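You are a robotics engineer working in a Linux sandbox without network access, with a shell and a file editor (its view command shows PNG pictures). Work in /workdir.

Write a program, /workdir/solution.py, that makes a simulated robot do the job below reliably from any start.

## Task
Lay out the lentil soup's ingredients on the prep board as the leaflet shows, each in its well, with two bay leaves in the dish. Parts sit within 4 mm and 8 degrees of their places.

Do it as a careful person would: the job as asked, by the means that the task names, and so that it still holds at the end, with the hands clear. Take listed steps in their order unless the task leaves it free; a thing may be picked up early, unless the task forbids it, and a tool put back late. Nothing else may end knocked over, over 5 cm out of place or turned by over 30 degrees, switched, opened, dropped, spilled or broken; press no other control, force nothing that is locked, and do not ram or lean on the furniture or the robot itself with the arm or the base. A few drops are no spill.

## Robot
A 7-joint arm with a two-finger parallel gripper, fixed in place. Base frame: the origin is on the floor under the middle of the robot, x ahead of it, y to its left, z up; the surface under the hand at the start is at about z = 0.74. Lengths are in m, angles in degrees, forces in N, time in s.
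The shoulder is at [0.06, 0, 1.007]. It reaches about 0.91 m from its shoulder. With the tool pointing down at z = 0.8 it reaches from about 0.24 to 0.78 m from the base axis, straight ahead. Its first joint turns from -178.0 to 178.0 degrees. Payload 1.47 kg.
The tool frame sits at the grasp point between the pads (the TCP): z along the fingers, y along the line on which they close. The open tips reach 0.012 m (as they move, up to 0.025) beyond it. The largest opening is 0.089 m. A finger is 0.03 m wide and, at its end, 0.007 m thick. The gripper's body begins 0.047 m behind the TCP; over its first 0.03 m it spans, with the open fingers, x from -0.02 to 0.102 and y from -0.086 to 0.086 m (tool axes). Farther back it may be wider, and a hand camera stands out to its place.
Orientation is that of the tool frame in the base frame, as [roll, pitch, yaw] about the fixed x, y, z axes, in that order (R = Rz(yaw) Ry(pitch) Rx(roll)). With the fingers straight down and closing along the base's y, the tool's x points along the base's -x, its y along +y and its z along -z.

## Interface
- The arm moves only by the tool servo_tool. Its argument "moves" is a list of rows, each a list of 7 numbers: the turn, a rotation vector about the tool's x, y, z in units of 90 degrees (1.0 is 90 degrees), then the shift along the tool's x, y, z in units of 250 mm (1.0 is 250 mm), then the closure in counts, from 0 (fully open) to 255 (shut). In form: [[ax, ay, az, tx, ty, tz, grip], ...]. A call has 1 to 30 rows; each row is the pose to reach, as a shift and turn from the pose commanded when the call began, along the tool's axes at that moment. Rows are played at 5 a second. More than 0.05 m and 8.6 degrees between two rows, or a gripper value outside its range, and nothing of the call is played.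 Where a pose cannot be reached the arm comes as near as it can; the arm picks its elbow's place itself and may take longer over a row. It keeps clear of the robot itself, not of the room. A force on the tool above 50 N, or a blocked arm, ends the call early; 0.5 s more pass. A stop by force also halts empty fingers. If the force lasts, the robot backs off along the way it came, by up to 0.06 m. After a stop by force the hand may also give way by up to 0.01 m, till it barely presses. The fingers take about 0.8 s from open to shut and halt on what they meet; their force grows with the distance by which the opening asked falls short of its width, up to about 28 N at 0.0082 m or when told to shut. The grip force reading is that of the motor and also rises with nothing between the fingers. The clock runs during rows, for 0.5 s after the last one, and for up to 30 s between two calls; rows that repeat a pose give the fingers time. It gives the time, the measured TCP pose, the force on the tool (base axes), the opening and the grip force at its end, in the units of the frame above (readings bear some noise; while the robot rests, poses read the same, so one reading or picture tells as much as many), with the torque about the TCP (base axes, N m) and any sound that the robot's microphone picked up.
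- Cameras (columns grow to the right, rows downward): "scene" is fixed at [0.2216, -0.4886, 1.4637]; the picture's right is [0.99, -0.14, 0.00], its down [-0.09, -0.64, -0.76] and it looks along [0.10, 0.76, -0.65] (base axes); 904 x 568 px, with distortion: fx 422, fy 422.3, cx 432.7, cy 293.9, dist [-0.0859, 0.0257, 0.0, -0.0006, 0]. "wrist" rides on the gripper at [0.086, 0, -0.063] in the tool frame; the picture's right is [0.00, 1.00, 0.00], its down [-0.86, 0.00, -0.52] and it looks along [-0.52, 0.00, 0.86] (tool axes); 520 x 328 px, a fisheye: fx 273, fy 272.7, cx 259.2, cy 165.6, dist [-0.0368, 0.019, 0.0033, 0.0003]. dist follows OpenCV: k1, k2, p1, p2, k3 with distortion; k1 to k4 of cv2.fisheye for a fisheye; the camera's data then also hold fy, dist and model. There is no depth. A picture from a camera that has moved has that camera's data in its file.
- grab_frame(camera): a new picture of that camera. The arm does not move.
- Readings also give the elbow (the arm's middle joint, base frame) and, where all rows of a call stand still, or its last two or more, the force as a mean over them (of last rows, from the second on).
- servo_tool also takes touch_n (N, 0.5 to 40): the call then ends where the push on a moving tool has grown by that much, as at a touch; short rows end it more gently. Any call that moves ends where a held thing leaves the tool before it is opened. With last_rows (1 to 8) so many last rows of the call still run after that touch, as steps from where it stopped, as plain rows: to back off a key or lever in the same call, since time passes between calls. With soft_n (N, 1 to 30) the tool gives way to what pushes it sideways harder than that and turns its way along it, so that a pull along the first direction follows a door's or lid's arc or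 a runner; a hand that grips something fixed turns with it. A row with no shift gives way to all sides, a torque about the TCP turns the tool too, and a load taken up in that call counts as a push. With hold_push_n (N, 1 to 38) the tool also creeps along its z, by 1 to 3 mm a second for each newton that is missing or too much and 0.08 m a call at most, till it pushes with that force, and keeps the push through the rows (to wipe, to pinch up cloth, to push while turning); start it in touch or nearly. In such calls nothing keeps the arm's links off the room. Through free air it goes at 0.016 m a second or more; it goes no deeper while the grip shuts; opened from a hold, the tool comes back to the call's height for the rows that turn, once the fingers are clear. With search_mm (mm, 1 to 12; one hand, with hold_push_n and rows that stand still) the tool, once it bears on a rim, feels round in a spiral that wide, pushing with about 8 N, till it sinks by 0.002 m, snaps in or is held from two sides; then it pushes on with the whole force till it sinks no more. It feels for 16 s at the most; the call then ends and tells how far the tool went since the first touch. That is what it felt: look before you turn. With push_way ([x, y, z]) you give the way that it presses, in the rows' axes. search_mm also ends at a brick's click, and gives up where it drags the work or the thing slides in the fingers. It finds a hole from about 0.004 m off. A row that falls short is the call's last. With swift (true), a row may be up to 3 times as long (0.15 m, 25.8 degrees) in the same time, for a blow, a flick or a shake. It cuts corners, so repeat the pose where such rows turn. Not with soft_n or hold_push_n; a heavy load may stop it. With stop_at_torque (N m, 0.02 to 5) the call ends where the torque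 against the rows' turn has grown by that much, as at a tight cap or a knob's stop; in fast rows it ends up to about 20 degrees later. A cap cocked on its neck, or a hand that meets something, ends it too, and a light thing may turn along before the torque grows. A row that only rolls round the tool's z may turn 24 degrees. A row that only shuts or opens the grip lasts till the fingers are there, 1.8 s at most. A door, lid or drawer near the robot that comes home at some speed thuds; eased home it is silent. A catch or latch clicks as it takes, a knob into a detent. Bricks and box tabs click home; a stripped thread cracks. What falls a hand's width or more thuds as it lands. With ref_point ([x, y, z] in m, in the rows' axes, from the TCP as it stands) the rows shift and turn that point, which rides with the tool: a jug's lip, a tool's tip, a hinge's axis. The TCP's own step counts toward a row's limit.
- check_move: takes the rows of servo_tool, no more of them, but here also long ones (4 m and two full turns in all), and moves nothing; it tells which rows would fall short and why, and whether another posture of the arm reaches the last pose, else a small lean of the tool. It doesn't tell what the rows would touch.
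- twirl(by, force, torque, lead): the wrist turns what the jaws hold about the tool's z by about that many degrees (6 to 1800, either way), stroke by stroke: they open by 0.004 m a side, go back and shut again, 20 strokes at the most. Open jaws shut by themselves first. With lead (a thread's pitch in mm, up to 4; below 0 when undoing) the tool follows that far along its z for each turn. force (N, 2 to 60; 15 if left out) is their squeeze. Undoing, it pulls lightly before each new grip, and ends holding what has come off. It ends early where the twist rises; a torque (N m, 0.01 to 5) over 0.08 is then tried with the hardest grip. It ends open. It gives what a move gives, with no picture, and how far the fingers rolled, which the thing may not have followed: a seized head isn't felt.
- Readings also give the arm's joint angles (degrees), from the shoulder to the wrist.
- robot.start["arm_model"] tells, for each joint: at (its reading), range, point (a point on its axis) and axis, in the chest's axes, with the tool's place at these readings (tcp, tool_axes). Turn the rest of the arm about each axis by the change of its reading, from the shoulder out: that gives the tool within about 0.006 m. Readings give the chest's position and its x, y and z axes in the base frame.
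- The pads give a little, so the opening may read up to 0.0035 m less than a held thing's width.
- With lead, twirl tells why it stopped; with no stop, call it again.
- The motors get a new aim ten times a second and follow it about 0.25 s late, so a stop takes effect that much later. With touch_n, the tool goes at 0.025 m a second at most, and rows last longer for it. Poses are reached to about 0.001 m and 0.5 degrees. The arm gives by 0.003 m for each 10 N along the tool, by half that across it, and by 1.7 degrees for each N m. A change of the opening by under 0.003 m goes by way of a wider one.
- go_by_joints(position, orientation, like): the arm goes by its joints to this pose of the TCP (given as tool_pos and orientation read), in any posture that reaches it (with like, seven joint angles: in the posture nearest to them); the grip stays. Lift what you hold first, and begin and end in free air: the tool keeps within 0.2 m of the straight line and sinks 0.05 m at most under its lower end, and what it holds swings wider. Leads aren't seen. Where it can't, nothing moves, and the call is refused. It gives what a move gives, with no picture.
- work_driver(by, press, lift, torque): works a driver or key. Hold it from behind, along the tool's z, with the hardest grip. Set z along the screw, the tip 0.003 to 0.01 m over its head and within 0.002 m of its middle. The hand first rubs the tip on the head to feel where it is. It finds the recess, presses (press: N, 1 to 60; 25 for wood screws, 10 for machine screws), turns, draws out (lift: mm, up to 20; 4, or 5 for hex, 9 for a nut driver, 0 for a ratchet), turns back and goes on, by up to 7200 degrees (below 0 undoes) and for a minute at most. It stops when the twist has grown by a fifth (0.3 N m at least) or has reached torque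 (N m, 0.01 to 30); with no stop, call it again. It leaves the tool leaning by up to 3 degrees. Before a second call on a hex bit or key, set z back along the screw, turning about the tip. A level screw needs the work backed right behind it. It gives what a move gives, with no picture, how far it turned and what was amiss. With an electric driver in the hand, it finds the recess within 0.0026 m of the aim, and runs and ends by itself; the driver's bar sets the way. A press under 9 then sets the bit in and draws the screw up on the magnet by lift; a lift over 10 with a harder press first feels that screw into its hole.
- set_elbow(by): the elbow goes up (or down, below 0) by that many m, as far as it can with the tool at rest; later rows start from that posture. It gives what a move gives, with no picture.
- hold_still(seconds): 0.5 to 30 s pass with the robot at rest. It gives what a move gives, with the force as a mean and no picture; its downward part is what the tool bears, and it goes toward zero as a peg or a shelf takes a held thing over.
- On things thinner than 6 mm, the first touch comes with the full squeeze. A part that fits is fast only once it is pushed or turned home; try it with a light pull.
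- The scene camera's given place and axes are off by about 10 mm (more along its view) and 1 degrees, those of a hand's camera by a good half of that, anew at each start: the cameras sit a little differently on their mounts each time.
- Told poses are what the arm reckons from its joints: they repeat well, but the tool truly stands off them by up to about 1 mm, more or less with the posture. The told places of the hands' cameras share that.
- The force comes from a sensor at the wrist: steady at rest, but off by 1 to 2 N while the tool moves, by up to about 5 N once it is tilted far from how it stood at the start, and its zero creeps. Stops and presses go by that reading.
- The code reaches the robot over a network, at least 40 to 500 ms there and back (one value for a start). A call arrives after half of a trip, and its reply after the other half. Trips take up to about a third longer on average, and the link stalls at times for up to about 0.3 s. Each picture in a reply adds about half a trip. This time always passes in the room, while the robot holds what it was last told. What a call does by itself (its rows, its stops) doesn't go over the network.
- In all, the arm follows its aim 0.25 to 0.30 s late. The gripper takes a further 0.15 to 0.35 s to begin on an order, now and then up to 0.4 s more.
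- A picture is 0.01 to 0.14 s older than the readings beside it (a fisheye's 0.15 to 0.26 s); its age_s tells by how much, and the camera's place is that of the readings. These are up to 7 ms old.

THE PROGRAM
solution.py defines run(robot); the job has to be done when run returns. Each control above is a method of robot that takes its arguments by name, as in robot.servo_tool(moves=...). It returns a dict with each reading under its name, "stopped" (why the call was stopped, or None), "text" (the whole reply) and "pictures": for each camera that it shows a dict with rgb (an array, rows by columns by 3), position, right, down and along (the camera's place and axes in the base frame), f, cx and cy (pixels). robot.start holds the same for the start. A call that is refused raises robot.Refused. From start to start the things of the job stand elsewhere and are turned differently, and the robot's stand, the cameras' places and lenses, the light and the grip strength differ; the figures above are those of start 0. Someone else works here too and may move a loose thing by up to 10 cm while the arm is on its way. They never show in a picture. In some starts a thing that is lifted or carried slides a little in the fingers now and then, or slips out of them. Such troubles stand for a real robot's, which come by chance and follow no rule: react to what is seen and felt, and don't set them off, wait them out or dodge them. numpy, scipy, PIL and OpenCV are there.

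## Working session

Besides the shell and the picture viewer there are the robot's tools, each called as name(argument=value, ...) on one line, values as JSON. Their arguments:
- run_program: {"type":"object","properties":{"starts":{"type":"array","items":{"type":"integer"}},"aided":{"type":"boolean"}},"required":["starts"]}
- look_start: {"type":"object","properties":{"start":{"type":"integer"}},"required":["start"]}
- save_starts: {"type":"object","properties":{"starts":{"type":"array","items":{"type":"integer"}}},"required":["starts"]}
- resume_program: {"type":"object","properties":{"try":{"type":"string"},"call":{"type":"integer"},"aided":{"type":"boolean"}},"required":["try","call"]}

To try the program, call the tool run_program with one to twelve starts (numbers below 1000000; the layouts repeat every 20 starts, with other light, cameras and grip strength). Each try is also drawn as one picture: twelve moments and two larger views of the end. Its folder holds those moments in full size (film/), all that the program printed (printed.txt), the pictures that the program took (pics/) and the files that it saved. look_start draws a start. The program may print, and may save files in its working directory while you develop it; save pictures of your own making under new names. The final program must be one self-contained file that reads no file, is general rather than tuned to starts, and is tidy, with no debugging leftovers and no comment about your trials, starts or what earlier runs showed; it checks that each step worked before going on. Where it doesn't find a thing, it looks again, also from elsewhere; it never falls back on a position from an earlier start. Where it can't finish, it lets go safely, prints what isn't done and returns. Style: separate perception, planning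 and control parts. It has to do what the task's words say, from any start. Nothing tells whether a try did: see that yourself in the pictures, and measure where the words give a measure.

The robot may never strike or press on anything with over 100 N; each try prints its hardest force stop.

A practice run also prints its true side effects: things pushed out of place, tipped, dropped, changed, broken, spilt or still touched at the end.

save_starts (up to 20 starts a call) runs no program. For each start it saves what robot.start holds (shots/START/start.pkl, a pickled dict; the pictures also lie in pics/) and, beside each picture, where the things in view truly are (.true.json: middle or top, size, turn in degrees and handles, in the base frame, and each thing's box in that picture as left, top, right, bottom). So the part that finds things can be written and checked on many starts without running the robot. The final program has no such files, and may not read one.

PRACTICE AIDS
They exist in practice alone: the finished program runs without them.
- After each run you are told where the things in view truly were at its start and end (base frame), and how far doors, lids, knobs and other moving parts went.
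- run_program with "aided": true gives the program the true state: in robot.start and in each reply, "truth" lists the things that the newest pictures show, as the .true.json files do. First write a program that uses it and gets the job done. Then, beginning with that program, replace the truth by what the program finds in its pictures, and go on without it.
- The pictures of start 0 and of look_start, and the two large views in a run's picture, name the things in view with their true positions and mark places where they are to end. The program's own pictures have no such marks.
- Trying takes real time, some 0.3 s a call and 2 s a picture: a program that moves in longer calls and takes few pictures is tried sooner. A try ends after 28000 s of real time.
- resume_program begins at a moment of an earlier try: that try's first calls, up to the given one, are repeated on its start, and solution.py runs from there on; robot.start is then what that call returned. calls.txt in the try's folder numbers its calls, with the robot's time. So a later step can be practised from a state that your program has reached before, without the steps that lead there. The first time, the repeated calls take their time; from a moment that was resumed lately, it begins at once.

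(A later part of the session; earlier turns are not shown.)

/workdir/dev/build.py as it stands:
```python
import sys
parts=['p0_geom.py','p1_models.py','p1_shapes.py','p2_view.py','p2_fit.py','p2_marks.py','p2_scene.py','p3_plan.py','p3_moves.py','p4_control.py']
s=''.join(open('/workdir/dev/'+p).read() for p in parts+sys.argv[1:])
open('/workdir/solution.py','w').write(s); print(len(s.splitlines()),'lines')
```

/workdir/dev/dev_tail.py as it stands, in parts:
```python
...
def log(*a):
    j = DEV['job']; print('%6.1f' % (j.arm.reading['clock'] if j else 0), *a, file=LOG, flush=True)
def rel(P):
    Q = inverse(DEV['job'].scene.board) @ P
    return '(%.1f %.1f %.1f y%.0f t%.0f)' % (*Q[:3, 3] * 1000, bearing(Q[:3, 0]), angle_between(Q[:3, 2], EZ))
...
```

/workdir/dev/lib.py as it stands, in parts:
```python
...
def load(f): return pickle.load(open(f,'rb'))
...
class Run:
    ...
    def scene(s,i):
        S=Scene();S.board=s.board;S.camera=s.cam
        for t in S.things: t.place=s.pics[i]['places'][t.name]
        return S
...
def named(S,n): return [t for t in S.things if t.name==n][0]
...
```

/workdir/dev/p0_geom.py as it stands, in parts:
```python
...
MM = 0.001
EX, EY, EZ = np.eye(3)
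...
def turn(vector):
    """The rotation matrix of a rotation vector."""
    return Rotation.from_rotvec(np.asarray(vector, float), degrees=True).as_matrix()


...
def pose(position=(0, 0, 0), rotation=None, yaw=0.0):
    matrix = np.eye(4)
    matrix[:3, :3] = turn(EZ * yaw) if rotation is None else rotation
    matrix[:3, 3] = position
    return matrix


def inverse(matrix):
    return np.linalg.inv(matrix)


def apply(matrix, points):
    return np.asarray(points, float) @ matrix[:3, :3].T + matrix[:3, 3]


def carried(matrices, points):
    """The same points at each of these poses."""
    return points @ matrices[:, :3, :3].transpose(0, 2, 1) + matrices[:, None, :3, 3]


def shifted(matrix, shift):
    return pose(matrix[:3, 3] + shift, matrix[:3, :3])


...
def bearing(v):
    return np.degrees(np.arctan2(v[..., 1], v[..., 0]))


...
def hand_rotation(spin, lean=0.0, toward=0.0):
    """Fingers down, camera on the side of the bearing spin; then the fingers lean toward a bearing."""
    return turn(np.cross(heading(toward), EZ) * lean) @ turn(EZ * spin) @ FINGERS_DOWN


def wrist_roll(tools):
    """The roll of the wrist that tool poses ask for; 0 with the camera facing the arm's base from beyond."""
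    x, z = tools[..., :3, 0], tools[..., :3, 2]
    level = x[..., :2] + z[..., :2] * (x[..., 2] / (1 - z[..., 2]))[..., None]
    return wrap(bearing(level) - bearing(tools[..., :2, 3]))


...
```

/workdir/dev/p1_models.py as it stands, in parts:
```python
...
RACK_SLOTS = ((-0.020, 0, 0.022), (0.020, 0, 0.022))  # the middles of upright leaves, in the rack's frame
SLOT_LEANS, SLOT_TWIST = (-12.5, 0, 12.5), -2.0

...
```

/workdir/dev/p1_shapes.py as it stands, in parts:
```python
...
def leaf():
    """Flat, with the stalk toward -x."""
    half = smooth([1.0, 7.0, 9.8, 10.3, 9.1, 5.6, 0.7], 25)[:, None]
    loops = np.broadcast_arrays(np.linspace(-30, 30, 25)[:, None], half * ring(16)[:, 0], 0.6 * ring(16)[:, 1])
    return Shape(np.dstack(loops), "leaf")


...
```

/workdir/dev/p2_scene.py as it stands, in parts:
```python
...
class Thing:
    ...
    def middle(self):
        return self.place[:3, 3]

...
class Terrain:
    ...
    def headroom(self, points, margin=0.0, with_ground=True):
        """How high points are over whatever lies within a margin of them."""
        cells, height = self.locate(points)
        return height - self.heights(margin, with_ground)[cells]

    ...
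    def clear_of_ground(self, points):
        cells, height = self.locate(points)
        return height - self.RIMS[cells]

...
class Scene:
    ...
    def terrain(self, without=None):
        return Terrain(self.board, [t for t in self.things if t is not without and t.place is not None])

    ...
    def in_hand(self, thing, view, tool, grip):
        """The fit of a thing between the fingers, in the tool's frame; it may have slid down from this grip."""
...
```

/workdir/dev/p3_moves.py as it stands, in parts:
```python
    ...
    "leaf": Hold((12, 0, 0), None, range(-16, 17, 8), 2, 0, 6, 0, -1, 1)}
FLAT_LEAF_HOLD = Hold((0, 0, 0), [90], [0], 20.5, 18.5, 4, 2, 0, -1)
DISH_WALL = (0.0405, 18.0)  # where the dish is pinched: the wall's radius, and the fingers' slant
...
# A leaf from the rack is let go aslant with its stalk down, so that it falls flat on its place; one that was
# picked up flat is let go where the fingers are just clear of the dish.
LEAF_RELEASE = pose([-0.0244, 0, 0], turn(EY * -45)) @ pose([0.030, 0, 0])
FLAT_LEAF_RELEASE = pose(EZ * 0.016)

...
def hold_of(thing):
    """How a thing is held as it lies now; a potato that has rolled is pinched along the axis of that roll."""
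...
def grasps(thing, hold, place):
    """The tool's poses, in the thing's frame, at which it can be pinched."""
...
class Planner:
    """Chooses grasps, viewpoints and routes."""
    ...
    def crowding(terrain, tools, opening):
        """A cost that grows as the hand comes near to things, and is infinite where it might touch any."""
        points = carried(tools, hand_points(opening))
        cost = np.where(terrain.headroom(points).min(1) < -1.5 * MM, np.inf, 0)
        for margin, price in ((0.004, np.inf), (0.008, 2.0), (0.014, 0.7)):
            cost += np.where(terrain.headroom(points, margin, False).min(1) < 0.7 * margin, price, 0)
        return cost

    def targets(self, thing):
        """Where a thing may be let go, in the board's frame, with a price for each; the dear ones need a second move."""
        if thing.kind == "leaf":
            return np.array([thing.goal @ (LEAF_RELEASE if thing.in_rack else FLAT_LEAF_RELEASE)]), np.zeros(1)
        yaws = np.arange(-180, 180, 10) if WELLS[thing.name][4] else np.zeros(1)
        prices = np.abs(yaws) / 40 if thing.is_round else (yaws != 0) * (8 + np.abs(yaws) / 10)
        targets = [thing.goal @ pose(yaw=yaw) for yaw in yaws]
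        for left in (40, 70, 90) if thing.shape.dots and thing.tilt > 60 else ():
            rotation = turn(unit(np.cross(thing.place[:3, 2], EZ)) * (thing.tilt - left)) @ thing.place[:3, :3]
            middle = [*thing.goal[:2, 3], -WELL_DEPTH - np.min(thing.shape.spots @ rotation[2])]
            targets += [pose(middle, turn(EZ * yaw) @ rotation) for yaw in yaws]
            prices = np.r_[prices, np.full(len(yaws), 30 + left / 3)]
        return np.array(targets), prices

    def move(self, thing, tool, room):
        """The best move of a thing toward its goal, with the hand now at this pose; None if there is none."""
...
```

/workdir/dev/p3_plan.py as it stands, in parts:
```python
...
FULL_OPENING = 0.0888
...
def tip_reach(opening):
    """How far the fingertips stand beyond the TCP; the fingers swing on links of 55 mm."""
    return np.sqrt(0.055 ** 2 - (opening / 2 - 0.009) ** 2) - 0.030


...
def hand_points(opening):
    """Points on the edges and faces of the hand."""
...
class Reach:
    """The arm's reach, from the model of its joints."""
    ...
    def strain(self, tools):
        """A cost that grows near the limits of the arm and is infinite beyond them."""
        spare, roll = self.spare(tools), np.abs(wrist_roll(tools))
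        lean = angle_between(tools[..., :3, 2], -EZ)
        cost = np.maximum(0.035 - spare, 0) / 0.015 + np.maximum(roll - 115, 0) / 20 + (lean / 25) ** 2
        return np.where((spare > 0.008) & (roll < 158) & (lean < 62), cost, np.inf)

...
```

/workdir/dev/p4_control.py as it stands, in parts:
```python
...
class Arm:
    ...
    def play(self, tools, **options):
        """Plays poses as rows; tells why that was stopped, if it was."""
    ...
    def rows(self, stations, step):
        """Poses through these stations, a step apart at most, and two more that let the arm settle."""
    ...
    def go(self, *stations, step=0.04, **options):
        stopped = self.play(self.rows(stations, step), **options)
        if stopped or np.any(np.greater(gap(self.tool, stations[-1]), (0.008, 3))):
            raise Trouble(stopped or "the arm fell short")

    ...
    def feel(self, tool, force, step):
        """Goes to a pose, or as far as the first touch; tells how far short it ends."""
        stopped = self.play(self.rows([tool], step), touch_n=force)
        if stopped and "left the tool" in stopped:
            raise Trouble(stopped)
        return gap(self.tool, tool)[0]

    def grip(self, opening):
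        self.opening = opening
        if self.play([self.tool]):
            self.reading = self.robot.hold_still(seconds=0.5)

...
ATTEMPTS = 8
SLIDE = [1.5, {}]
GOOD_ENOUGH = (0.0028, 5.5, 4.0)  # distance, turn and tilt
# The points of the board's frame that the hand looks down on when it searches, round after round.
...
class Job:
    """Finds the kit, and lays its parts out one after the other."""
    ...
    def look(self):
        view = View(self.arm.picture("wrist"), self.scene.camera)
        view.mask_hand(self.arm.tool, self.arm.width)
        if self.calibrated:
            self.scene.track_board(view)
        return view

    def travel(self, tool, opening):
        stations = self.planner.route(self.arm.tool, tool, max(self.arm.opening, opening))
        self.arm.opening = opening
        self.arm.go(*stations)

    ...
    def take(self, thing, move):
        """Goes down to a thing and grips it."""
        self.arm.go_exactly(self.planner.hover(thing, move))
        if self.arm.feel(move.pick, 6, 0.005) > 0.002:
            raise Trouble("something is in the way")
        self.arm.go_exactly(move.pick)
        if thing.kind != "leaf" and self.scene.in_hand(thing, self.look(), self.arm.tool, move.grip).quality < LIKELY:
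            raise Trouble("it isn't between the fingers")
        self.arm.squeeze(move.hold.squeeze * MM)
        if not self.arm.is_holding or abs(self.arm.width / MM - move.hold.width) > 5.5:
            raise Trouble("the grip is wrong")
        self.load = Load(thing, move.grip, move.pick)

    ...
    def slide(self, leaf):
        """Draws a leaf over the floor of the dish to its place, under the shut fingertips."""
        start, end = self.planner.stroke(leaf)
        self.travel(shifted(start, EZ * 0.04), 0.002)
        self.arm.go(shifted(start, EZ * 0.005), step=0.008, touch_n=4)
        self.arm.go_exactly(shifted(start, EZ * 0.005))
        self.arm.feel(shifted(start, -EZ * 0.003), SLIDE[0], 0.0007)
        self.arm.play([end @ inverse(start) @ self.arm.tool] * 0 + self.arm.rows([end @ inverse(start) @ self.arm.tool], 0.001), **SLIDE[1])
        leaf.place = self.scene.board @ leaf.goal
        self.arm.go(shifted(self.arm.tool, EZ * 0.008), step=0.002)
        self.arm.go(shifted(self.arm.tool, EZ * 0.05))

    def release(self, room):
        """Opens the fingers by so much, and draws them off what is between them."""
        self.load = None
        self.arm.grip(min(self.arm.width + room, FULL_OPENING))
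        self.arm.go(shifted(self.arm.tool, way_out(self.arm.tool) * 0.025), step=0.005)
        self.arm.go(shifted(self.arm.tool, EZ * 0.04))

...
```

```bash
cd /workdir/dev && cat lib.py summ.py; cat p0_geom.py
```

```text
from scipy import ndimage
from scipy.interpolate import CubicSpline
import contextlib,functools,collections,itertools,pickle,glob,time,sys,json,os
for _f in ['p0_geom.py','p1_models.py','p1_shapes.py','p2_view.py','p2_fit.py','p2_marks.py','p2_scene.py','p3_plan.py','p3_moves.py','p4_control.py']: exec(compile(open('/workdir/dev/'+_f).read(),_f,'exec'))
np.set_printoptions(suppress=True,precision=4,linewidth=200)
LOGS=sorted(glob.glob('/workdir/runs/009*/log.pkl')+glob.glob('/workdir/runs/010*/log.pkl'))
def load(f): return pickle.load(open(f,'rb'))
def toolof(l): return tool_pose({'tool_pos':l[2],'orientation':l[3]})
def tile(ims,n,f='a'):
    ims=list(ims)
    while len(ims)%n: ims.append(ims[0]*0)
    cv2.imwrite(f'/workdir/v/{f}.png',np.vstack([np.hstack(ims[i:i+n]) for i in range(0,len(ims),n)]))
def viewof(l,E):
    v=View(l[1],E); v.mask_hand(toolof(l),l[5] if len(l)>5 else .0888); return v
KIND={'lentil jar':'jar','salad tomato':'tomato','pearl onion':'onion','baby potato':'potato','squash quarter':'squash','sausage link':'sausage','herb dish':'dish','fresh bay leaf':'leaf','cumin tin':'cumin','coriander tin':'coriander','oregano tin':'oregano','paprika tin':'paprika'}
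def truepose(t,B):
    k=KIND[t['name']];c=np.array(t['centre'],float)
    if k=='onion': c[2]-=.0045
    if k=='leaf' and t['tilt']>60: return pose(c,B[:3,:3]@turn(EY*-t['tilt']))
    return pose(c,yaw=t['yaw'])
def crop(v,pix,ok,n=220,text=''):
    c=(pix.min(0)+pix.max(0))/2;s=n/(np.ptp(pix,axis=0).max()*1.25+6)
    im=cv2.warpAffine(v.rgb,np.array([[s,0,n/2-s*c[0]],[0,s,n/2-s*c[1]]]),(n,n),flags=cv2.INTER_CUBIC);im=(np.clip(im/230,0,1)**.8*255).astype(np.uint8)[:,:,::-1].copy()
    for p,o in zip((pix-c)*s+n/2,ok): cv2.circle(im,tuple(np.round(p).astype(int)),1,(0,255,0) if o else (255,0,255),-1)
    cv2.putText(im,text,(2,12),0,.4,(0,255,255))
    return im

def learn_grey(v,B):
    g=level_grid(np.zeros(3),(.22,.165),.004).reshape(-1,3);px=v.project(apply(B,g[box_distance(g,BOARD_HALF)>.015]-EZ*.02))
    v.camera.grey=np.median(sample(v.rgb,px)[sample(v.usable,px)>.99],0)
def hider(B):
    def hidden(p,eye):
        q=apply(inverse(B),p[:,None]+unit(eye-p)[:,None]*np.array([.002,.004,.007,.011,.016,.024])[:,None])
        return np.any(q[...,2]<ground_height(q)-.001,1)
    return hidden
def dataset(f):
    L=load(f);B,E=load('/workdir/dev/cals.pkl')[f];learn_grey(viewof(L[0],E),B);return L,B,E
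def show(sh,P,v,hid,text='',n=200):
    T=trace_shape(sh,P,v,2,hid);px=np.vstack([t.pixels for t in T])
    return crop(v,px,np.concatenate([t.support() for t in T]),n,text) if len(px)>3 else np.zeros((n,n,3),np.uint8)

class Run:
    def __init__(s,name):
        s.d=load(f'/workdir/runs/{name}/log.pkl');s.pics=s.d['pics'];s.board=s.d['board'];s.cam=Camera();s.cam.error=s.d['error'];s.cam.grey=s.d['grey']
    def view(s,i):
        p=s.pics[i];v=View({**p['pic'],'rgb':cv2.imdecode(p['pic']['rgb'],1)},s.cam);v.mask_hand(p['tool'],p['width']);return v
    def scene(s,i):
        S=Scene();S.board=s.board;S.camera=s.cam
        for t in S.things: t.place=s.pics[i]['places'][t.name]
        return S
    def true(s,i,kind,near=None):
        p=s.pics[i];ts=[t for t in p['truth'] if KIND.get(t['name'])==kind]
        if not ts: return None
        return min(ts,key=lambda t:np.linalg.norm((p['tool'][:3,3] if near is None else near)-t['centre']))
def named(S,n): return [t for t in S.things if t.name==n][0]
def bgr(v): return (np.clip(v.rgb/230,0,1)**.8*255).astype(np.uint8)[:,:,::-1].copy()
from lib import *
import re
for d in sorted(glob.glob(f'/workdir/runs/{sys.argv[1]}_*'),key=lambda d:int(d.split('start')[-1])):
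    L=open(d+'/log.txt').read().splitlines();cur='';ev=[];n=collections.Counter()
    for l in L:
        if ' == ' in l: cur=l.split('== ')[1]
        elif 'TROUBLE' in l: ev.append(cur+':'+l.split('TROUBLE in ')[1].replace('stopped in row','').split(';')[0][:44])
        elif 'GONE' in l or 'Error' in l or 'NO PLAN' in l: ev.append(cur+':'+l[7:].strip()[:40])
        elif 'search:' in l: ev.append(cur+':wriggle')
        elif ' grip ' in l and cur and float(l.split()[2])in(0,47.2,46.2,38.5,35.2,25.2): n[cur]+=1
    bad=[]
    try:
        r=Run(os.path.basename(d));T=r.pics[-1]['truth'];b=[t for t in T if t['name']=='prep board'][0];B=pose(np.array(b['centre'])+EZ*.01,yaw=b['yaw']);worst=[0,0]
        if abs(wrap(b['yaw']-bearing(r.board[:3,0])))<1: B[:3,:3]=r.board[:3,:3]
        for t in Scene().parts:
            g=B@t.goal;x=r.true(len(r.pics)-1,t.kind,g[:3,3])
            if x is None: bad.append(t.name+' unseen');continue
            e=np.linalg.norm((x['centre']-g[:3,3])[:2])*1000;y=0 if t.is_round else wrap(x['yaw']-bearing(B[:3,0]));ti=x['tilt']-5*(t.kind=='potato')-3*(t.kind=='leaf')
            worst=[max(worst[0],e),max(worst[1],abs(y),abs(ti))]
            if e>2.8 or abs(y)>5 or abs(ti)>4: bad.append('%s %.1fmm y%.0f t%d'%(t.name,e,y,x['tilt']))
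    except Exception as x: bad.append(repr(x)[:50]);worst=[0,0]
    c=collections.Counter(ev)
    print(d.split('/')[-1],L[-1].split()[0],'worst %.1f %.0f'%tuple(worst),bad,'| regrips',{k:v for k,v in n.items() if v>1},'|','; '.join(f'{k}'+(f' x{v}' if v>1 else '') for k,v in c.items())[:int(sys.argv[2]) if len(sys.argv)>2 else 420])
"""Lays out the lentil soup's ingredients on the prep board, in the leaflet's order.

Perception fits models of the board and the things to the hand camera's pictures.  Planning chooses
grasps, viewpoints and routes over a height map.  Control moves each part, looks whether it sits in its
place, and finds it and moves it again where it doesn't.
"""

import collections
import contextlib
import functools
import itertools

import cv2
import numpy as np
from scipy import ndimage
from scipy.interpolate import CubicSpline
from scipy.spatial.transform import Rotation

# =============================================================================
# Geometry.  Poses are 4 x 4 matrices; lengths are in m and angles in degrees.
# =============================================================================

MM = 0.001
EX, EY, EZ = np.eye(3)


def unit(v):
    return v / np.maximum(np.linalg.norm(v, axis=-1, keepdims=True), 1e-12)


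def turn(vector):
    """The rotation matrix of a rotation vector."""
    return Rotation.from_rotvec(np.asarray(vector, float), degrees=True).as_matrix()


def turn_vector(matrix):
    return Rotation.from_matrix(matrix).as_rotvec(degrees=True)


def pose(position=(0, 0, 0), rotation=None, yaw=0.0):
    matrix = np.eye(4)
    matrix[:3, :3] = turn(EZ * yaw) if rotation is None else rotation
    matrix[:3, 3] = position
    return matrix


def inverse(matrix):
    return np.linalg.inv(matrix)


def apply(matrix, points):
    return np.asarray(points, float) @ matrix[:3, :3].T + matrix[:3, 3]


def carried(matrices, points):
    """The same points at each of these poses."""
    return points @ matrices[:, :3, :3].transpose(0, 2, 1) + matrices[:, None, :3, 3]


def shifted(matrix, shift):
    return pose(matrix[:3, 3] + shift, matrix[:3, :3])


def wrap(angle):
    return (angle + 180.0) % 360.0 - 180.0


def bearing(v):
    return np.degrees(np.arctan2(v[..., 1], v[..., 0]))


def heading(angle):
    return np.array([np.cos(np.radians(angle)), np.sin(np.radians(angle)), 0.0])


def angle_between(a, b):
    return np.degrees(np.arccos(np.clip(np.sum(unit(a) * unit(b), -1), -1, 1)))


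def turn_between(a, b):
    """The least rotation that takes one direction into another."""
    return turn(unit(np.cross(a, b)) * angle_between(a, b))


def gap(a, b):
    """How far two poses are apart: distance and angle."""
    return np.linalg.norm(a[:3, 3] - b[:3, 3]), np.linalg.norm(turn_vector(a[:3, :3].T @ b[:3, :3]))


FINGERS_DOWN = np.diag([1.0, -1.0, -1.0])


def hand_rotation(spin, lean=0.0, toward=0.0):
    """Fingers down, camera on the side of the bearing spin; then the fingers lean toward a bearing."""
    return turn(np.cross(heading(toward), EZ) * lean) @ turn(EZ * spin) @ FINGERS_DOWN


def wrist_roll(tools):
    """The roll of the wrist that tool poses ask for; 0 with the camera facing the arm's base from beyond."""
    x, z = tools[..., :3, 0], tools[..., :3, 2]
    level = x[..., :2] + z[..., :2] * (x[..., 2] / (1 - z[..., 2]))[..., None]
    return wrap(bearing(level) - bearing(tools[..., :2, 3]))


def blend(a, b, shares):
    """Tool poses from a to b, rolling the way that keeps the wrist off its stops."""
    ends = []
    for tool in (a, b):
        z = tool[:3, 2]
        ends.append(np.r_[tool[:3, 3], unit(np.cross(-EZ, z)) * angle_between(-EZ, z),
                          bearing(tool[:3, 3]) + wrist_roll(tool)])
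    states = ends[0] + np.outer(shares, ends[1] - ends[0])
    return np.array([pose(s[:3], turn(s[3:6]) @ turn(EZ * s[6]) @ FINGERS_DOWN) for s in states])


def path_steps(a, b, shift, angle):
    """Tool poses from a (left out) to b, no farther apart than this shift and angle."""
    probe = blend(a, b, np.linspace(0, 1, 9))
    distance, sweep = np.sum([gap(p, q) for p, q in zip(probe, probe[1:])], 0)
    count = int(np.ceil(max(1, distance / shift, sweep / angle)))
    return blend(a, b, np.arange(1, count + 1) / count)
```

```bash
cd /workdir && ls runs/017_start5 runs/017_start5/film | head -40; cat runs/017_start5/printed.txt | head; grep -n "" runs/017_start5/calls.txt | sed -n '95,135p' | cut -c1-150; for s in 1 7; do grep -h "leaf\|feel\|grip" runs/017_start$s/log.txt | grep -v "search #" | sed -n '1,48p' | cut -c1-170 | grep -A12 "== \(first\|second\) leaf" | head -40; done
```

```text
runs/017_start5:
calls.txt
film
film.png
log.pkl
log.txt
pics
printed.txt
solution.py

runs/017_start5/film:
00_0s.png
01_13s.png
02_68s.png
03_87s.png
04_104s.png
05_142s.png
06_172s.png
07_230s.png
08_270s.png
09_323s.png
10_399s.png
11_445s.png
95:95 247.8 s servo_tool
96:96 249.3 s servo_tool
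97:97 251.4 s servo_tool
98:98 251.7 s grab_frame
99:99 256.4 s servo_tool
100:100 256.7 s grab_frame
101:101 261.6 s servo_tool
102:102 261.9 s grab_frame
103:103 265.6 s servo_tool
104:104 267.3 s servo_tool
105:105 268.7 s servo_tool
106:106 270.2 s servo_tool
107:107 272.0 s servo_tool
108:108 280.4 s servo_tool
109:109 280.7 s grab_frame
110:110 282.3 s servo_tool
111:111 284.0 s servo_tool
112:112 287.4 s servo_tool
113:113 289.1 s servo_tool
114:114 291.6 s servo_tool
115:115 293.0 s servo_tool
116:116 295.0 s servo_tool
117:117 295.4 s grab_frame
118:118 299.5 s servo_tool
119:119 299.8 s grab_frame
120:120 304.9 s servo_tool
121:121 307.6 s servo_tool
122:122 310.2 s servo_tool
123:123 312.2 s servo_tool
124:124 313.8 s servo_tool
125:125 315.2 s servo_tool
126:126 317.7 s servo_tool
127:127 319.2 s servo_tool
128:128 320.7 s servo_tool
129:129 323.3 s servo_tool
130:130 324.9 s servo_tool
131:131 327.4 s servo_tool
132:132 329.7 s servo_tool
133:133 331.3 s servo_tool
134:134 332.7 s servo_tool
135:135 335.0 s servo_tool
 107.9 == first leaf
 117.9     rack #13 first leaf (370.5 -112.5 13.7 y-7 t78)TRUE(369.8 -112.1 15.0 y-5 t78)
 117.9     rack #13 second leaf (410.8 -112.6 13.7 y-7 t78)TRUE(410.2 -112.5 15.0 y-5 t77)
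 131.7     feel short 0.3 F [0.0, -0.5, 0.1] w 0.0323
 133.3     grip 0.0 -> 2.0 24.0 N
 155.5     feel short 0.6 F [-0.1, -0.7, -0.4] w 0.002
 157.1     grip 8.0 -> 8.2 0.0 N
 169.4     examine #17 first leaf [0.84, 0.83, 0.68] (128.1 -60.3 -6.4 y-9 t0) TRUE(127.6 -60.0 -5.9 y-9 t3)
 178.7     feel short 4.6 F [0.0, -0.2, 0.9] w 0.0014
 192.1     examine #19 first leaf [0.83, 0.82, 0.64] (127.5 -60.6 -6.4 y-8 t0) TRUE(127.6 -60.0 -5.9 y-7 t3)
 208.7     feel short 4.6 F [0.3, -0.4, 0.3] w 0.0027
 221.5     examine #21 first leaf [0.82, 0.78, 0.62] (127.7 -60.5 -6.6 y-7 t0) TRUE(127.6 -60.0 -5.9 y-7 t3)
 238.3     feel short 4.9 F [-0.4, -0.3, 0.6] w 0.0007
--
 402.7 == second leaf
 411.5     examine #38 second leaf [0.83, 0.82, 0.84] (408.1 -80.9 -19.3 y-13 t0) TRUE(408.5 -80.0 -18.0 y-12 t3)
 426.0     feel short 4.6 F [-0.5, -0.3, 0.8] w 0.0
 431.4     grip 11.7 -> 11.6 0.1 N
 443.0     feel short 4.0 F [-0.5, -0.5, 0.4] w 0.0
 456.5     examine #40 first leaf [0.8, 0.78, 0.62] (127.2 -59.2 -6.8 y-1 t0) TRUE(127.6 -58.6 -5.9 y-1 t3)
 456.5 SLIDE [3, {}] first leaf from (127.1 -55.1 -6.0 y-6 t0) want (127.0 -59.0 -6.0 y0 t0) got (127.2 -59.2 -6.8 y-1 t0) true ['TRUE(126.9 -59.3 -5.9 y-6 t3)', 'TRUE(40
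 468.8     feel short 4.8 F [-0.5, -0.5, 0.5] w 0.0
 482.3     examine #42 first leaf [0.83, 0.78, 0.51] (127.8 -58.5 -6.4 y-1 t0) TRUE(127.6 -58.6 -5.9 y-1 t3)
 482.3 SLIDE [3, {}] first leaf from (127.2 -59.2 -6.8 y-1 t0) want (129.7 -56.4 -6.0 y-1 t0) got (127.8 -58.5 -6.4 y-1 t0) true ['TRUE(127.6 -58.6 -5.9 y-1 t3)', 'TRUE(4
  97.9 == first leaf
 106.6     rack #13 first leaf (369.4 -115.8 14.3 y-7 t78)TRUE(369.7 -116.5 15.2 y-6 t78)
 106.6     rack #13 second leaf (409.9 -116.0 13.8 y-7 t79)TRUE(410.0 -116.2 15.2 y-5 t78)
 114.6     feel short 0.8 F [0.1, 0.0, -0.1] w 0.0324
 117.2     grip 0.0 -> 2.0 24.5 N
 139.0     feel short 0.9 F [0.2, 0.4, 0.0] w 0.002
 140.4     grip 8.0 -> 8.0 0.0 N
 151.0     examine #17 first leaf [0.81, 0.75, 0.29] (127.6 -61.5 -6.4 y1 t0) TRUE(128.4 -62.1 -6.0 y1 t3)
 151.0 == second leaf
 162.2     rack #19 second leaf (410.0 -116.0 13.9 y-7 t79)TRUE(410.0 -116.2 15.2 y-5 t77)
 170.1     feel short 0.3 F [0.1, 0.1, -0.2] w 0.0316
 171.8     grip 0.0 -> 2.0 23.9 N
 193.9     feel short 0.7 F [0.3, 0.1, -0.2] w 0.002
 195.3     grip 8.0 -> 8.0 0.1 N
 205.9     examine #23 second leaf [0.82, 0.78, 0.65] (127.7 -82.5 -6.1 y-5 t1) TRUE(128.2 -83.4 -6.0 y-6 t3)
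 214.4     feel short 4.5 F [0.0, 0.3, 0.2] w 0.0027
 225.7     examine #25 second leaf [0.87, 0.82, 0.58] (127.7 -83.2 -5.8 y-5 t1) TRUE(128.2 -84.8 -5.9 y-6 t3)
 225.7 SLIDE [3, {}] second leaf from (127.7 -82.5 -6.1 y-5 t1) want (127.8 -84.8 -6.0 y5 t0) got (127.7 -83.2 -5.8 y-5 t1) true ['TRUE(128.4 -62.1 -6.0 y0 t3)', 'TRUE(12
 237.0     feel short 3.6 F [0.0, 0.0, 0.5] w 0.0
 249.0     examine #27 second leaf [0.86, 0.86, 0.74] (127.4 -83.0 -6.2 y-2 t0) TRUE(128.2 -83.4 -6.0 y-3 t1)
 249.0 SLIDE [3, {}] second leaf from (127.7 -83.2 -5.8 y-5 t1) want (127.0 -81.0 -6.0 y-0 t0) got (127.4 -83.0 -6.2 y-2 t0) true ['TRUE(128.4 -62.1 -6.0 y0 t3)', 'TRUE(1
```

```bash
cd /workdir/dev && ls ../shots | head -30 | tr '\n' ' '; cat > resume.py <<'EOF'

def resumed(robot, name, index):
    """Job with the state logged at picture index of an earlier try."""
    d = pickle.load(open(f'/workdir/runs/{name}/log.pkl', 'rb'))
    first = pickle.load(open('/workdir/shots/0/start.pkl', 'rb'))
    class R:
        Refused = robot.Refused
        def __getattr__(s, k): return getattr(robot, k)
    r = R(); r.start = first
    j = Job(r); j.arm.robot = robot; j.arm.reading = robot.hold_still(seconds=0.5); j.arm.opening = FULL_OPENING
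    S = j.scene; S.board = d['board']; S.camera.error = d['error']; S.camera.grey = d['grey']; j.calibrated = True
    for t in S.things: t.place = d['pics'][index]['places'][t.name]
    return j
EOF
cat > x4.py <<'EOF'

def experiment(robot):
    j = resumed(robot, '017_start5', 30); a = j.arm; S = j.scene; DEV['cap'] = 3000
    leaves = S.parts[-2:]
    def truth():
        j.look()
        for t in leaves:
            x = min([x for x in DEV['truth'] if 'leaf' in x['name'] and 'bay' in x['name']], key=lambda x: np.linalg.norm((S.board @ t.goal)[:3, 3] - x['centre']))
            t.place = pose(x['centre'], yaw=x['yaw'])
        d = [x for x in DEV['truth'] if x['name'] == 'herb dish'][0]
        return ' '.join(rel(t.place) for t in leaves) + ' dish ' + rel(pose(d['centre'], yaw=d['yaw']))
    log(truth())
    for k, (opening, deeper, opts) in enumerate([(0, 1.0, {}), (0, 1.0, {}), (0, 2.0, {}), (0, 2.0, {}), (0, 0, dict(hold_push_n=4)), (0, 0, dict(hold_push_n=4)), (0.004, 1.5, {}), (0.004, 1.5, {})]):
        t = leaves[0]; goal = S.board @ t.goal
        want = goal @ pose([0.002, 0.003, 0], yaw=8) if k % 2 == 0 else goal
        ends = [pose([*p[:2, 3], t.middle[2] + tip_reach(0)], hand_rotation(bearing(p[:3, 0]))) for p in (t.place, want)]
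        start, end = ends
        j.travel(shifted(start, EZ * 0.03), opening); a.grip(opening)
        a.go(shifted(start, EZ * 0.004), step=0.008)
        a.feel(shifted(start, -EZ * 0.003), 1.5, 0.0007)
        if deeper: a.play([shifted(a.tool, -EZ * deeper * MM)] * 3)
        log('   pressed', a.reading['wrist_force'], rel(a.tool), a.width)
        a.play(a.rows([shifted(end @ inverse(start) @ a.tool, -EZ * deeper * MM)], 0.001), **opts)
        log('   dragged', a.reading['wrist_force'], rel(a.tool), a.width)
        a.play(a.rows([shifted(a.tool, EZ * 0.008)], 0.002)); a.play(a.rows([shifted(a.tool, EZ * 0.04)], 0.02))
        log('DRAG', opening, deeper, opts, 'want', rel(want), 'got', truth())
EOF
python3 build.py dev_tail.py resume.py x4.py
```

```text
0 1 10 11 12 13 14 15 16 17 18 19 2 3 4 5 6 7 8 9 1878 lines
```

resume_program(try="017_start5", call=119, aided=true)

```text
start 5: the program ran to its end; ended at 423 s after 72 calls; force stops 0; side effects: none; picture: runs/018_start5/film.png
truly, at the start (base frame, m): prep board middle [0.532, 0.224, 0.762], turned -45.0 degrees; sausage link middle [0.204, 0.455, 0.766], turned 41.0 degrees; squash quarter middle [0.42, 0.493, 0.772], turned -37.0 degrees; baby potato middle [0.223, 0.377, 0.772], turned 25.0 degrees; baby potato middle [0.298, 0.337, 0.772], turned 60.0 degrees; pearl onion middle [0.328, 0.571, 0.778], turned -25.0 degrees; salad tomato middle [0.328, 0.437, 0.774], turned -45.0 degrees; lentil jar middle [0.79, 0.121, 0.795], turned -45.0 degrees; oregano tin middle [0.833, -0.034, 0.771], turned -45.0 degrees; cumin tin middle [0.716, 0.061, 0.771], turned -45.0 degrees; coriander tin middle [0.857, 0.061, 0.771], turned -45.0 degrees; herb dish middle [0.647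, -0.032, 0.766], turned -45.0 degrees; fresh bay leaf middle [0.712, -0.119, 0.787], turned -50.0 degrees; fresh bay leaf middle [0.74, -0.147, 0.787], turned -50.0 degrees; slate board middle [0.532, 0.224, 0.759], turned -45.0 degrees
truly, at the end (base frame, m): prep board middle [0.533, 0.224, 0.762], turned -45.0 degrees; sausage link middle [0.204, 0.455, 0.766], turned 41.0 degrees; squash quarter middle [0.42, 0.493, 0.772], turned -37.0 degrees; baby potato middle [0.223, 0.377, 0.772], turned 25.0 degrees; baby potato middle [0.298, 0.337, 0.772], turned 60.0 degrees; pearl onion middle [0.328, 0.571, 0.778], turned -25.0 degrees; salad tomato middle [0.328, 0.437, 0.774], turned -45.0 degrees; lentil jar middle [0.79, 0.121, 0.795], turned -45.0 degrees; oregano tin middle [0.833, -0.034, 0.771], turned -45.0 degrees; cumin tin middle [0.716, 0.061, 0.771], turned -45.0 degrees; coriander tin middle [0.857, 0.061, 0.771], turned -45.0 degrees; herb dish middle [0.573, 0.085, 0.774], turned -45.0 degrees; fresh bay leaf middle [0.579, 0.092, 0.766], turned -47.0 degrees; fresh bay leaf middle [0.565, 0.076, 0.766], turned -44.0 degrees; slate board middle [0.532, 0.224, 0.759], turned -45.0 degrees; paprika tin middle [0.776, 0.015, 0.771], turned -45.0 degrees
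```

```bash
cd /workdir && cut -c1-230 runs/018_start5/log.txt | grep -v END
```

```text
 301.2 (128.0 -59.1 -6.4 y-1 t0) (127.4 -81.0 -6.4 y0 t0) dish (126.7 -69.0 1.6 y0 t0)
 306.3     grip 0.0 -> 0.0 21.7 N
 310.7     stop: stopped in row 8: the force on the tool changed by as much as was aske None {'touch_n': 1.5} F [0.4, 0.5, 0.7]
 310.7     feel short 3.5 F [0.4, 0.5, 0.7] w 0.0
 312.4    pressed [0.0, 0.2, 2.2] (128.1 -59.1 18.3 y-1 t180) 0.0
 314.5    dragged [-1.4, 0.0, 4.4] (129.7 -56.2 18.1 y8 t179) 0.0
 318.7 DRAG 0 1.0 {} want (129.0 -56.0 -6.0 y8 t0) got (129.4 -57.6 -6.4 y8 t0) (127.4 -81.0 -6.4 y0 t0) dish (126.7 -69.0 1.6 y0 t0)
 321.7     grip 0.0 -> 0.0 21.5 N
 326.1     stop: stopped in row 7: the force on the tool changed by as much as was aske None {'touch_n': 1.5} F [0.1, 0.4, 0.7]
 326.1     feel short 3.6 F [0.1, 0.4, 0.7] w 0.0
 327.6    pressed [0.4, 0.3, 2.1] (129.9 -57.8 18.3 y8 t180) 0.0
 329.6    dragged [0.7, 0.3, 4.0] (127.7 -58.5 18.4 y0 t180) 0.0
 333.7 DRAG 0 1.0 {} want (127.0 -59.0 -6.0 y-0 t0) got (126.6 -59.1 -6.4 y-1 t0) (126.7 -80.3 -6.4 y0 t0) dish (126.7 -69.0 1.6 y0 t0)
 336.9     grip 0.0 -> 0.0 21.6 N
 341.4     stop: stopped in row 8: the force on the tool changed by as much as was aske None {'touch_n': 1.5} F [0.2, 0.3, 0.4]
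 341.4     feel short 3.6 F [0.2, 0.3, 0.4] w 0.0
 342.8    pressed [-0.9, 0.3, 3.2] (126.6 -59.2 18.1 y-1 t180) 0.0
 345.1    dragged [-3.3, -0.2, 7.0] (128.5 -56.0 18.1 y8 t180) 0.0
 349.3 DRAG 0 2.0 {} want (129.0 -56.0 -6.0 y8 t0) got (128.7 -55.5 -6.4 y8 t0) (127.4 -81.0 -6.4 y0 t0) dish (126.7 -69.0 1.6 y0 t0)
 352.4     grip 0.0 -> 0.0 22.5 N
 356.6     stop: stopped in row 7: the force on the tool changed by as much as was aske None {'touch_n': 1.5} F [-0.4, 0.9, 1.6]
 356.6     feel short 3.8 F [-0.4, 0.9, 1.6] w 0.0
 358.1    pressed [-1.5, 0.5, 4.1] (128.6 -55.1 18.5 y8 t180) 0.0
 360.4    dragged [1.3, 1.2, 5.8] (128.4 -56.8 18.2 y-0 t179) 0.0
 364.5 DRAG 0 2.0 {} want (127.0 -59.0 -6.0 y-0 t0) got (128.0 -59.1 -6.4 y-1 t0) (127.4 -81.0 -6.4 y0 t0) dish (126.7 -69.0 1.6 y0 t0)
 367.5     grip 0.0 -> 0.0 21.5 N
 371.9     stop: stopped in row 8: the force on the tool changed by as much as was aske None {'touch_n': 1.5} F [0.1, 0.3, 0.5]
 371.9     feel short 3.7 F [0.1, 0.3, 0.5] w 0.0
 371.9    pressed [0.1, 0.3, 0.5] (128.1 -59.6 18.5 y-1 t180) 0.0
 374.0    dragged [-1.5, 0.0, 3.2] (129.6 -56.4 18.3 y8 t180) 0.0
 378.1 DRAG 0 0 {'hold_push_n': 4} want (129.0 -56.0 -6.0 y8 t0) got (128.7 -56.9 -6.4 y7 t0) (127.4 -81.0 -6.4 y0 t0) dish (126.7 -69.0 1.6 y0 t0)
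 381.1     grip 0.0 -> 0.0 22.0 N
 385.5     stop: stopped in row 8: the force on the tool changed by as much as was aske None {'touch_n': 1.5} F [0.0, 0.5, 0.7]
 385.5     feel short 3.8 F [0.0, 0.5, 0.7] w 0.0
 385.5    pressed [0.0, 0.5, 0.7] (128.6 -56.9 18.7 y7 t180) 0.0
 387.5    dragged [0.9, 0.6, 3.4] (127.9 -58.3 18.4 y-0 t180) 0.0
 391.7 DRAG 0 0 {'hold_push_n': 4} want (127.0 -59.0 -6.0 y-0 t0) got (128.7 -59.8 -6.4 y0 t0) (127.4 -81.0 -6.4 y0 t0) dish (126.7 -69.0 1.6 y0 t0)
 394.7     grip 4.0 -> 4.0 0.0 N
 398.7     stop: stopped in row 6: the force on the tool changed by as much as was aske None {'touch_n': 1.5} F [0.1, 0.3, 0.7]
 398.7     feel short 4.1 F [0.1, 0.3, 0.7] w 0.0036
 400.1    pressed [-0.4, 0.3, 2.7] (128.9 -59.8 18.5 y0 t180) 0.0
 402.5    dragged [-1.4, -0.7, 4.1] (129.5 -56.0 18.4 y8 t180) 0.0
 406.6 DRAG 0.004 1.5 {} want (129.0 -56.0 -6.0 y8 t0) got (129.4 -56.2 -6.4 y5 t0) (127.4 -81.0 -6.4 y1 t0) dish (126.7 -69.0 1.6 y0 t0)
 409.6     grip 4.0 -> 4.0 0.1 N
 414.1     stop: stopped in row 7: the force on the tool changed by as much as was aske None {'touch_n': 1.5} F [-0.1, 0.4, 0.8]
 414.1     feel short 4.1 F [-0.1, 0.4, 0.8] w 0.0032
 415.5    pressed [0.4, 0.3, 1.8] (130.3 -56.4 18.4 y5 t180) 0.0
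 417.8    dragged [1.2, 0.5, 4.2] (128.1 -58.4 18.4 y0 t180) 0.0
 422.0 DRAG 0.004 1.5 {} want (127.0 -59.0 -6.0 y-0 t0) got (125.9 -59.8 -6.4 y-2 t0) (127.4 -81.0 -6.4 y1 t0) dish (126.7 -69.0 1.6 y0 t0)
```

```bash
cd /workdir && for s in 1 4 8 0 9; do echo S$s; grep -B3 -A1 "NO PLAN" runs/017_start$s/log.txt | head -5 | cut -c1-170; grep -A22 "after drop" runs/017_start$s/log.txt | grep "grip\|TROUB\|plan\|examine" | cut -c1-170| head -12; done
```

```text
S1
 395.3 after drop 
 402.7     examine #36 second leaf [0.25, 0.39, 0.14] (401.7 -80.3 -19.6 y-3 t0) TRUE(408.5 -80.0 -18.0 y-12 t3)
 402.7 == second leaf
 402.7     NO PLAN
 402.7     NO PLAN
 402.7     examine #36 second leaf [0.25, 0.39, 0.14] (401.7 -80.3 -19.6 y-3 t0) TRUE(408.5 -80.0 -18.0 y-12 t3)
 402.7 TROUBLE in approach there is no way to hold it
 411.5     examine #38 second leaf [0.83, 0.82, 0.84] (408.1 -80.9 -19.3 y-13 t0) TRUE(408.5 -80.0 -18.0 y-12 t3)
 411.5 TROUBLE in approach there is no way to hold it
 430.1 TROUBLE in slide stopped in row 4: the held thing left the tool; the commanded pose is now the measured one
 431.4     grip 11.7 -> 11.6 0.1 N
 456.5     examine #40 first leaf [0.8, 0.78, 0.62] (127.2 -59.2 -6.8 y-1 t0) TRUE(127.6 -58.6 -5.9 y-1 t3)
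 482.3     examine #42 first leaf [0.83, 0.78, 0.51] (127.8 -58.5 -6.4 y-1 t0) TRUE(127.6 -58.6 -5.9 y-1 t3)
S4
 145.5 after drop 
 154.1     examine #16 first leaf [0.5, 0.0, 0.01] (368.5 -121.1 9.3 y-20 t56) TRUE(369.8 -121.4 12.5 y-8 t77)
 154.1 == first leaf
 154.1     NO PLAN
 154.1     NO PLAN
 154.1     examine #16 first leaf [0.5, 0.0, 0.01] (368.5 -121.1 9.3 y-20 t56) TRUE(369.8 -121.4 12.5 y-8 t77)
 154.1 TROUBLE in approach there is no way to hold it
 162.4     examine #18 first leaf [0.58, 0.37, 0.0] (367.8 -120.9 9.7 y-20 t71) TRUE(369.8 -121.4 12.5 y-8 t77)
 162.4     plan lean 1/45 roll 56/40 tip 0.6 spare 0.065 target (123.8 -59.0 15.2 y-0 t45)
 167.1     plan lean 1/45 roll 56/40 tip 0.6 spare 0.065 target (123.8 -59.0 15.2 y-0 t45)
 177.1     grip 0.0 -> 1.7 18.6 N
 199.1     grip 7.7 -> 8.1 0.1 N
 210.7     examine #22 first leaf [0.81, 0.78, 0.68] (127.0 -57.8 -6.4 y-1 t1) TRUE(128.5 -59.0 -8.0 y-2 t3)
 222.7     examine #24 rack [0.66, 0.64, 0.62] (384.1 -120.3 -8.7 y180 t1) 
S8
 144.3 after drop 
 151.1     examine #17 first leaf [0.73, 0.17, 0.68] (41.1 37.6 0.8 y152 t0) TRUE(43.6 37.0 2.3 y-28 t3)
 151.1 == first leaf
 151.1     NO PLAN
 151.1     NO PLAN
 151.1     examine #17 first leaf [0.73, 0.17, 0.68] (41.1 37.6 0.8 y152 t0) TRUE(43.6 37.0 2.3 y-28 t3)
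 151.1 TROUBLE in approach there is no way to hold it
 159.1     examine #19 first leaf [0.83, 0.63, 0.79] (43.5 36.1 1.4 y-28 t0) TRUE(43.6 37.0 2.3 y-28 t3)
 159.1 TROUBLE in approach there is no way to hold it
 168.9     examine #21 rack [0.67, 0.66, 0.66] (384.4 -116.8 -8.3 y-180 t0) 
 168.9     plan lean 8/45 roll 57/37 tip 0.6 spare 0.053 target (123.8 -81.0 15.2 y-0 t45)
 173.6     plan lean 8/45 roll 57/37 tip 0.6 spare 0.053 target (123.8 -81.0 15.2 y-0 t45)
 183.0     grip 0.0 -> 2.0 24.0 N
S0
 160.8     examine #16 first leaf [0.86, 0.8, 0.79] (314.5 -110.7 -18.7 y-2 t1) TRUE(314.7 -110.5 -18.0 y-1 t3)
 160.8     plan lean 0/1 roll -41/-54 tip -1.4 spare 0.107 target (127.0 -59.0 10.0 y-0 t0)
 165.0     plan lean 0/1 roll -40/-54 tip -1.4 spare 0.108 target (127.0 -59.0 10.0 y-0 t0)
 175.9     grip 18.5 -> 18.0 0.1 N
 177.3     grip 28.5 -> 28.1 0.0 N
 178.8     grip 17.1 -> 17.1 0.2 N
 178.8 TROUBLE in take the grip is wrong
 180.2     grip 27.1 -> 26.7 0.0 N
 191.0     examine #19 first leaf [0.76, 0.8, 0.67] (313.8 -117.1 -18.2 y-2 t1) TRUE(314.0 -116.9 -18.0 y-2 t3)
 191.0     plan lean 1/1 roll -40/-54 tip -1.4 spare 0.113 target (127.0 -59.0 10.0 y-0 t0)
 197.6     plan lean 1/1 roll -40/-54 tip -1.4 spare 0.114 target (127.0 -59.0 10.0 y-0 t0)
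 204.5     grip 18.5 -> 19.1 3.0 N
S9
 258.5     examine #24 second leaf [0.07, 0.0, 0.0] NO (397.1 -105.5 5.9 y-42 t28) TRUE(411.0 -114.5 14.7 y-11 t77)
 298.4     examine #31 second leaf [0.0, 0.0, 0.0] NO (415.2 -111.1 -19.3 y84 t0) TRUE(411.0 -114.5 14.7 y-11 t77)
 310.9     examine #33 second leaf [0.01, 0.01, 0.01] NO (-109.3 -111.6 0.7 y-24 t0) TRUE(126.6 -60.1 -6.3 y2 t3)
 335.3     examine #37 second leaf [0.25, 0.05, 0.16] NO (-444.5 84.0 -34.8 y167 t9) TRUE(126.6 -60.1 -6.3 y2 t3)
 345.6     examine #39 second leaf [0.29, 0.17, 0.16] NO (-460.5 104.9 -41.2 y-48 t18) TRUE(126.6 -60.1 -6.3 y2 t3)
 345.6 TROUBLE in find it isn't found
 362.4     examine #41 rack [0.66, 0.65, 0.65] (385.6 -113.9 -7.8 y180 t1) 
 362.4     plan lean 8/45 roll 56/36 tip 0.6 spare 0.053 target (123.8 -81.0 15.2 y-0 t45)
 367.2     plan lean 8/45 roll 56/36 tip 0.6 spare 0.053 target (123.8 -81.0 15.2 y-0 t45)
 373.3     grip 0.0 -> 2.0 20.6 N
```

```bash
cd /workdir/dev && cat > t24.py <<'EOF'
from lib import *
r=Run('017_start8');S=r.scene(20);t=named(S,'first leaf');print(inverse(S.board)@t.place)
R=Reach(load('/workdir/shots/8/start.pkl'));P=Planner(S,R)
hold=hold_of(t);G=grasps(t,hold,t.place);T,_=P.targets(t)
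picks=t.place@G;drops=S.board@T[0]@G
print(R.strain(picks),R.strain(drops),wrist_roll(picks),wrist_roll(drops))
ter=S.terrain(t)
for o in (.0405,.0285): print(P.crowding(ter,picks,o))
print(P.crowding(ter,drops,.0245))
pts=carried(picks,hand_points(.0285));print(ter.headroom(pts).min(1))
width=.0205
tips = np.array(list(itertools.product((-0.015, 0.015), np.outer((-1, 1), (width / 2, width / 2 + 0.007)).ravel(),[tip_reach(width)])))
print(ter.clear_of_ground(carried(picks,tips)).min(1))
print([ (o.name,np.round(apply(inverse(S.board),o.middle),3)) for o in S.things if o.place is not None])
EOF
python3 t24.py
```

```text
[[ 0.885   0.4655 -0.0037  0.0435]
 [-0.4656  0.885  -0.0069  0.0361]
 [ 0.      0.0078  1.      0.0014]
 [ 0.      0.      0.      1.    ]]
[0.0003 0.0003] [0.5668 0.    ] [ 87.147 -92.853] [126.3355 -53.6645]
[0. 0.]
[0. 0.]
[inf inf]
[-0.0006 -0.0006]
[-0.0008 -0.0008]
[('paprika', array([ 0.32 ,  0.024, -0.001])), ('rack', array([ 0.385, -0.117, -0.009])), ('jar', array([0.255, 0.109, 0.022])), ('coriander', array([ 0.345,  0.114, -0.001])), ('cumin', array([ 0.245,  0.014, -0.001])), ('oregano', array([ 0.395,  0.029, -0.001])), ('tomato', array([-0.295,  0.007,  0.001])), ('onion', array([-0.39 ,  0.102,  0.001])), ('first potato', array([-0.326, -0.109, -0.001])), ('second potato', array([-0.246, -0.085, -0.001])), ('squash', array([-0.27 ,  0.112,  0.   ])), ('sausage', array([-0.395, -0.069, -0.006])), ('dish', array([ 0.127, -0.071,  0.002])), ('first leaf', array([0.044, 0.036, 0.001]))]
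```

```bash
cd /workdir/dev && python3 - <<'EOF'
import re
def sub(f,a,b):
    s=open(f).read(); assert s.count(a)==1,(f,a,s.count(a)); open(f,'w').write(s.replace(a,b))
sub('p4_control.py','SLIDE = [1.5, {}]\n','')
s=open('p4_control.py').read()
i=s.index('        self.travel(shifted(start, EZ * 0.04), 0.002)');k=s.index('    def release(self, room):')
s=s[:i]+'''        self.travel(shifted(start, EZ * 0.04), 0.0)
        self.arm.feel(shifted(start, EZ * 0.008), 3, 0.004)
        self.arm.feel(shifted(start, -EZ * 0.004), 1.5, 0.0007)
        pressed = shifted(self.arm.tool, -EZ * 0.0018)
        self.arm.play(self.arm.rows([pressed, end @ inverse(start) @ pressed], 0.001))
        leaf.place = self.scene.board @ leaf.goal
        self.arm.play(self.arm.rows([shifted(self.arm.tool, EZ * 0.008)], 0.002))
        self.arm.go(shifted(self.arm.tool, EZ * 0.05))

'''+s[k:]
open('p4_control.py','w').write(s)
sub('p4_control.py','''        if thing.kind != "leaf" and self.scene.in_hand(''','''        if move.hold is FLAT_LEAF_HOLD:
            self.arm.feel(shifted(move.pick, -EZ * 0.005), 1.5, 0.0007)
        if thing.kind != "leaf" and self.scene.in_hand(''')
sub('p3_moves.py','20.5, 18.5, 4, 2, 0, -1)','20.5, 16.5, 4, 0, -2, 0.5)')
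sub('p3_moves.py','''# picked up flat is let go where the fingers are just clear of the dish.
LEAF_RELEASE = pose([-0.0244, 0, 0], turn(EY * -45)) @ pose([0.030, 0, 0])
FLAT_LEAF_RELEASE = pose(EZ * 0.016)''','''# picked up flat is let go at the least of these heights at which the fingers are clear of the dish.
LEAF_RELEASE = pose([-0.0252, 0, 0], turn(EY * -45)) @ pose([0.030, 0, 0])
FLAT_LEAF_HEIGHTS = np.array([0.010, 0.014, 0.018, 0.022, 0.028])''')
sub('p3_moves.py','''        if thing.kind == "leaf":
            return np.array([thing.goal @ (LEAF_RELEASE if thing.in_rack else FLAT_LEAF_RELEASE)]), np.zeros(1)
''','''        if thing.in_rack:
            return np.array([thing.goal @ LEAF_RELEASE]), np.zeros(1)
        if thing.kind == "leaf":
            return np.array([shifted(thing.goal, EZ * height) for height in FLAT_LEAF_HEIGHTS]), FLAT_LEAF_HEIGHTS / MM
''')
sub('p1_models.py','(-12.5, 0, 12.5), -2.0','(-12.5, 0, 12.5), -3.0')
EOF
python3 build.py dev_tail.py
```

```text
1842 lines
```

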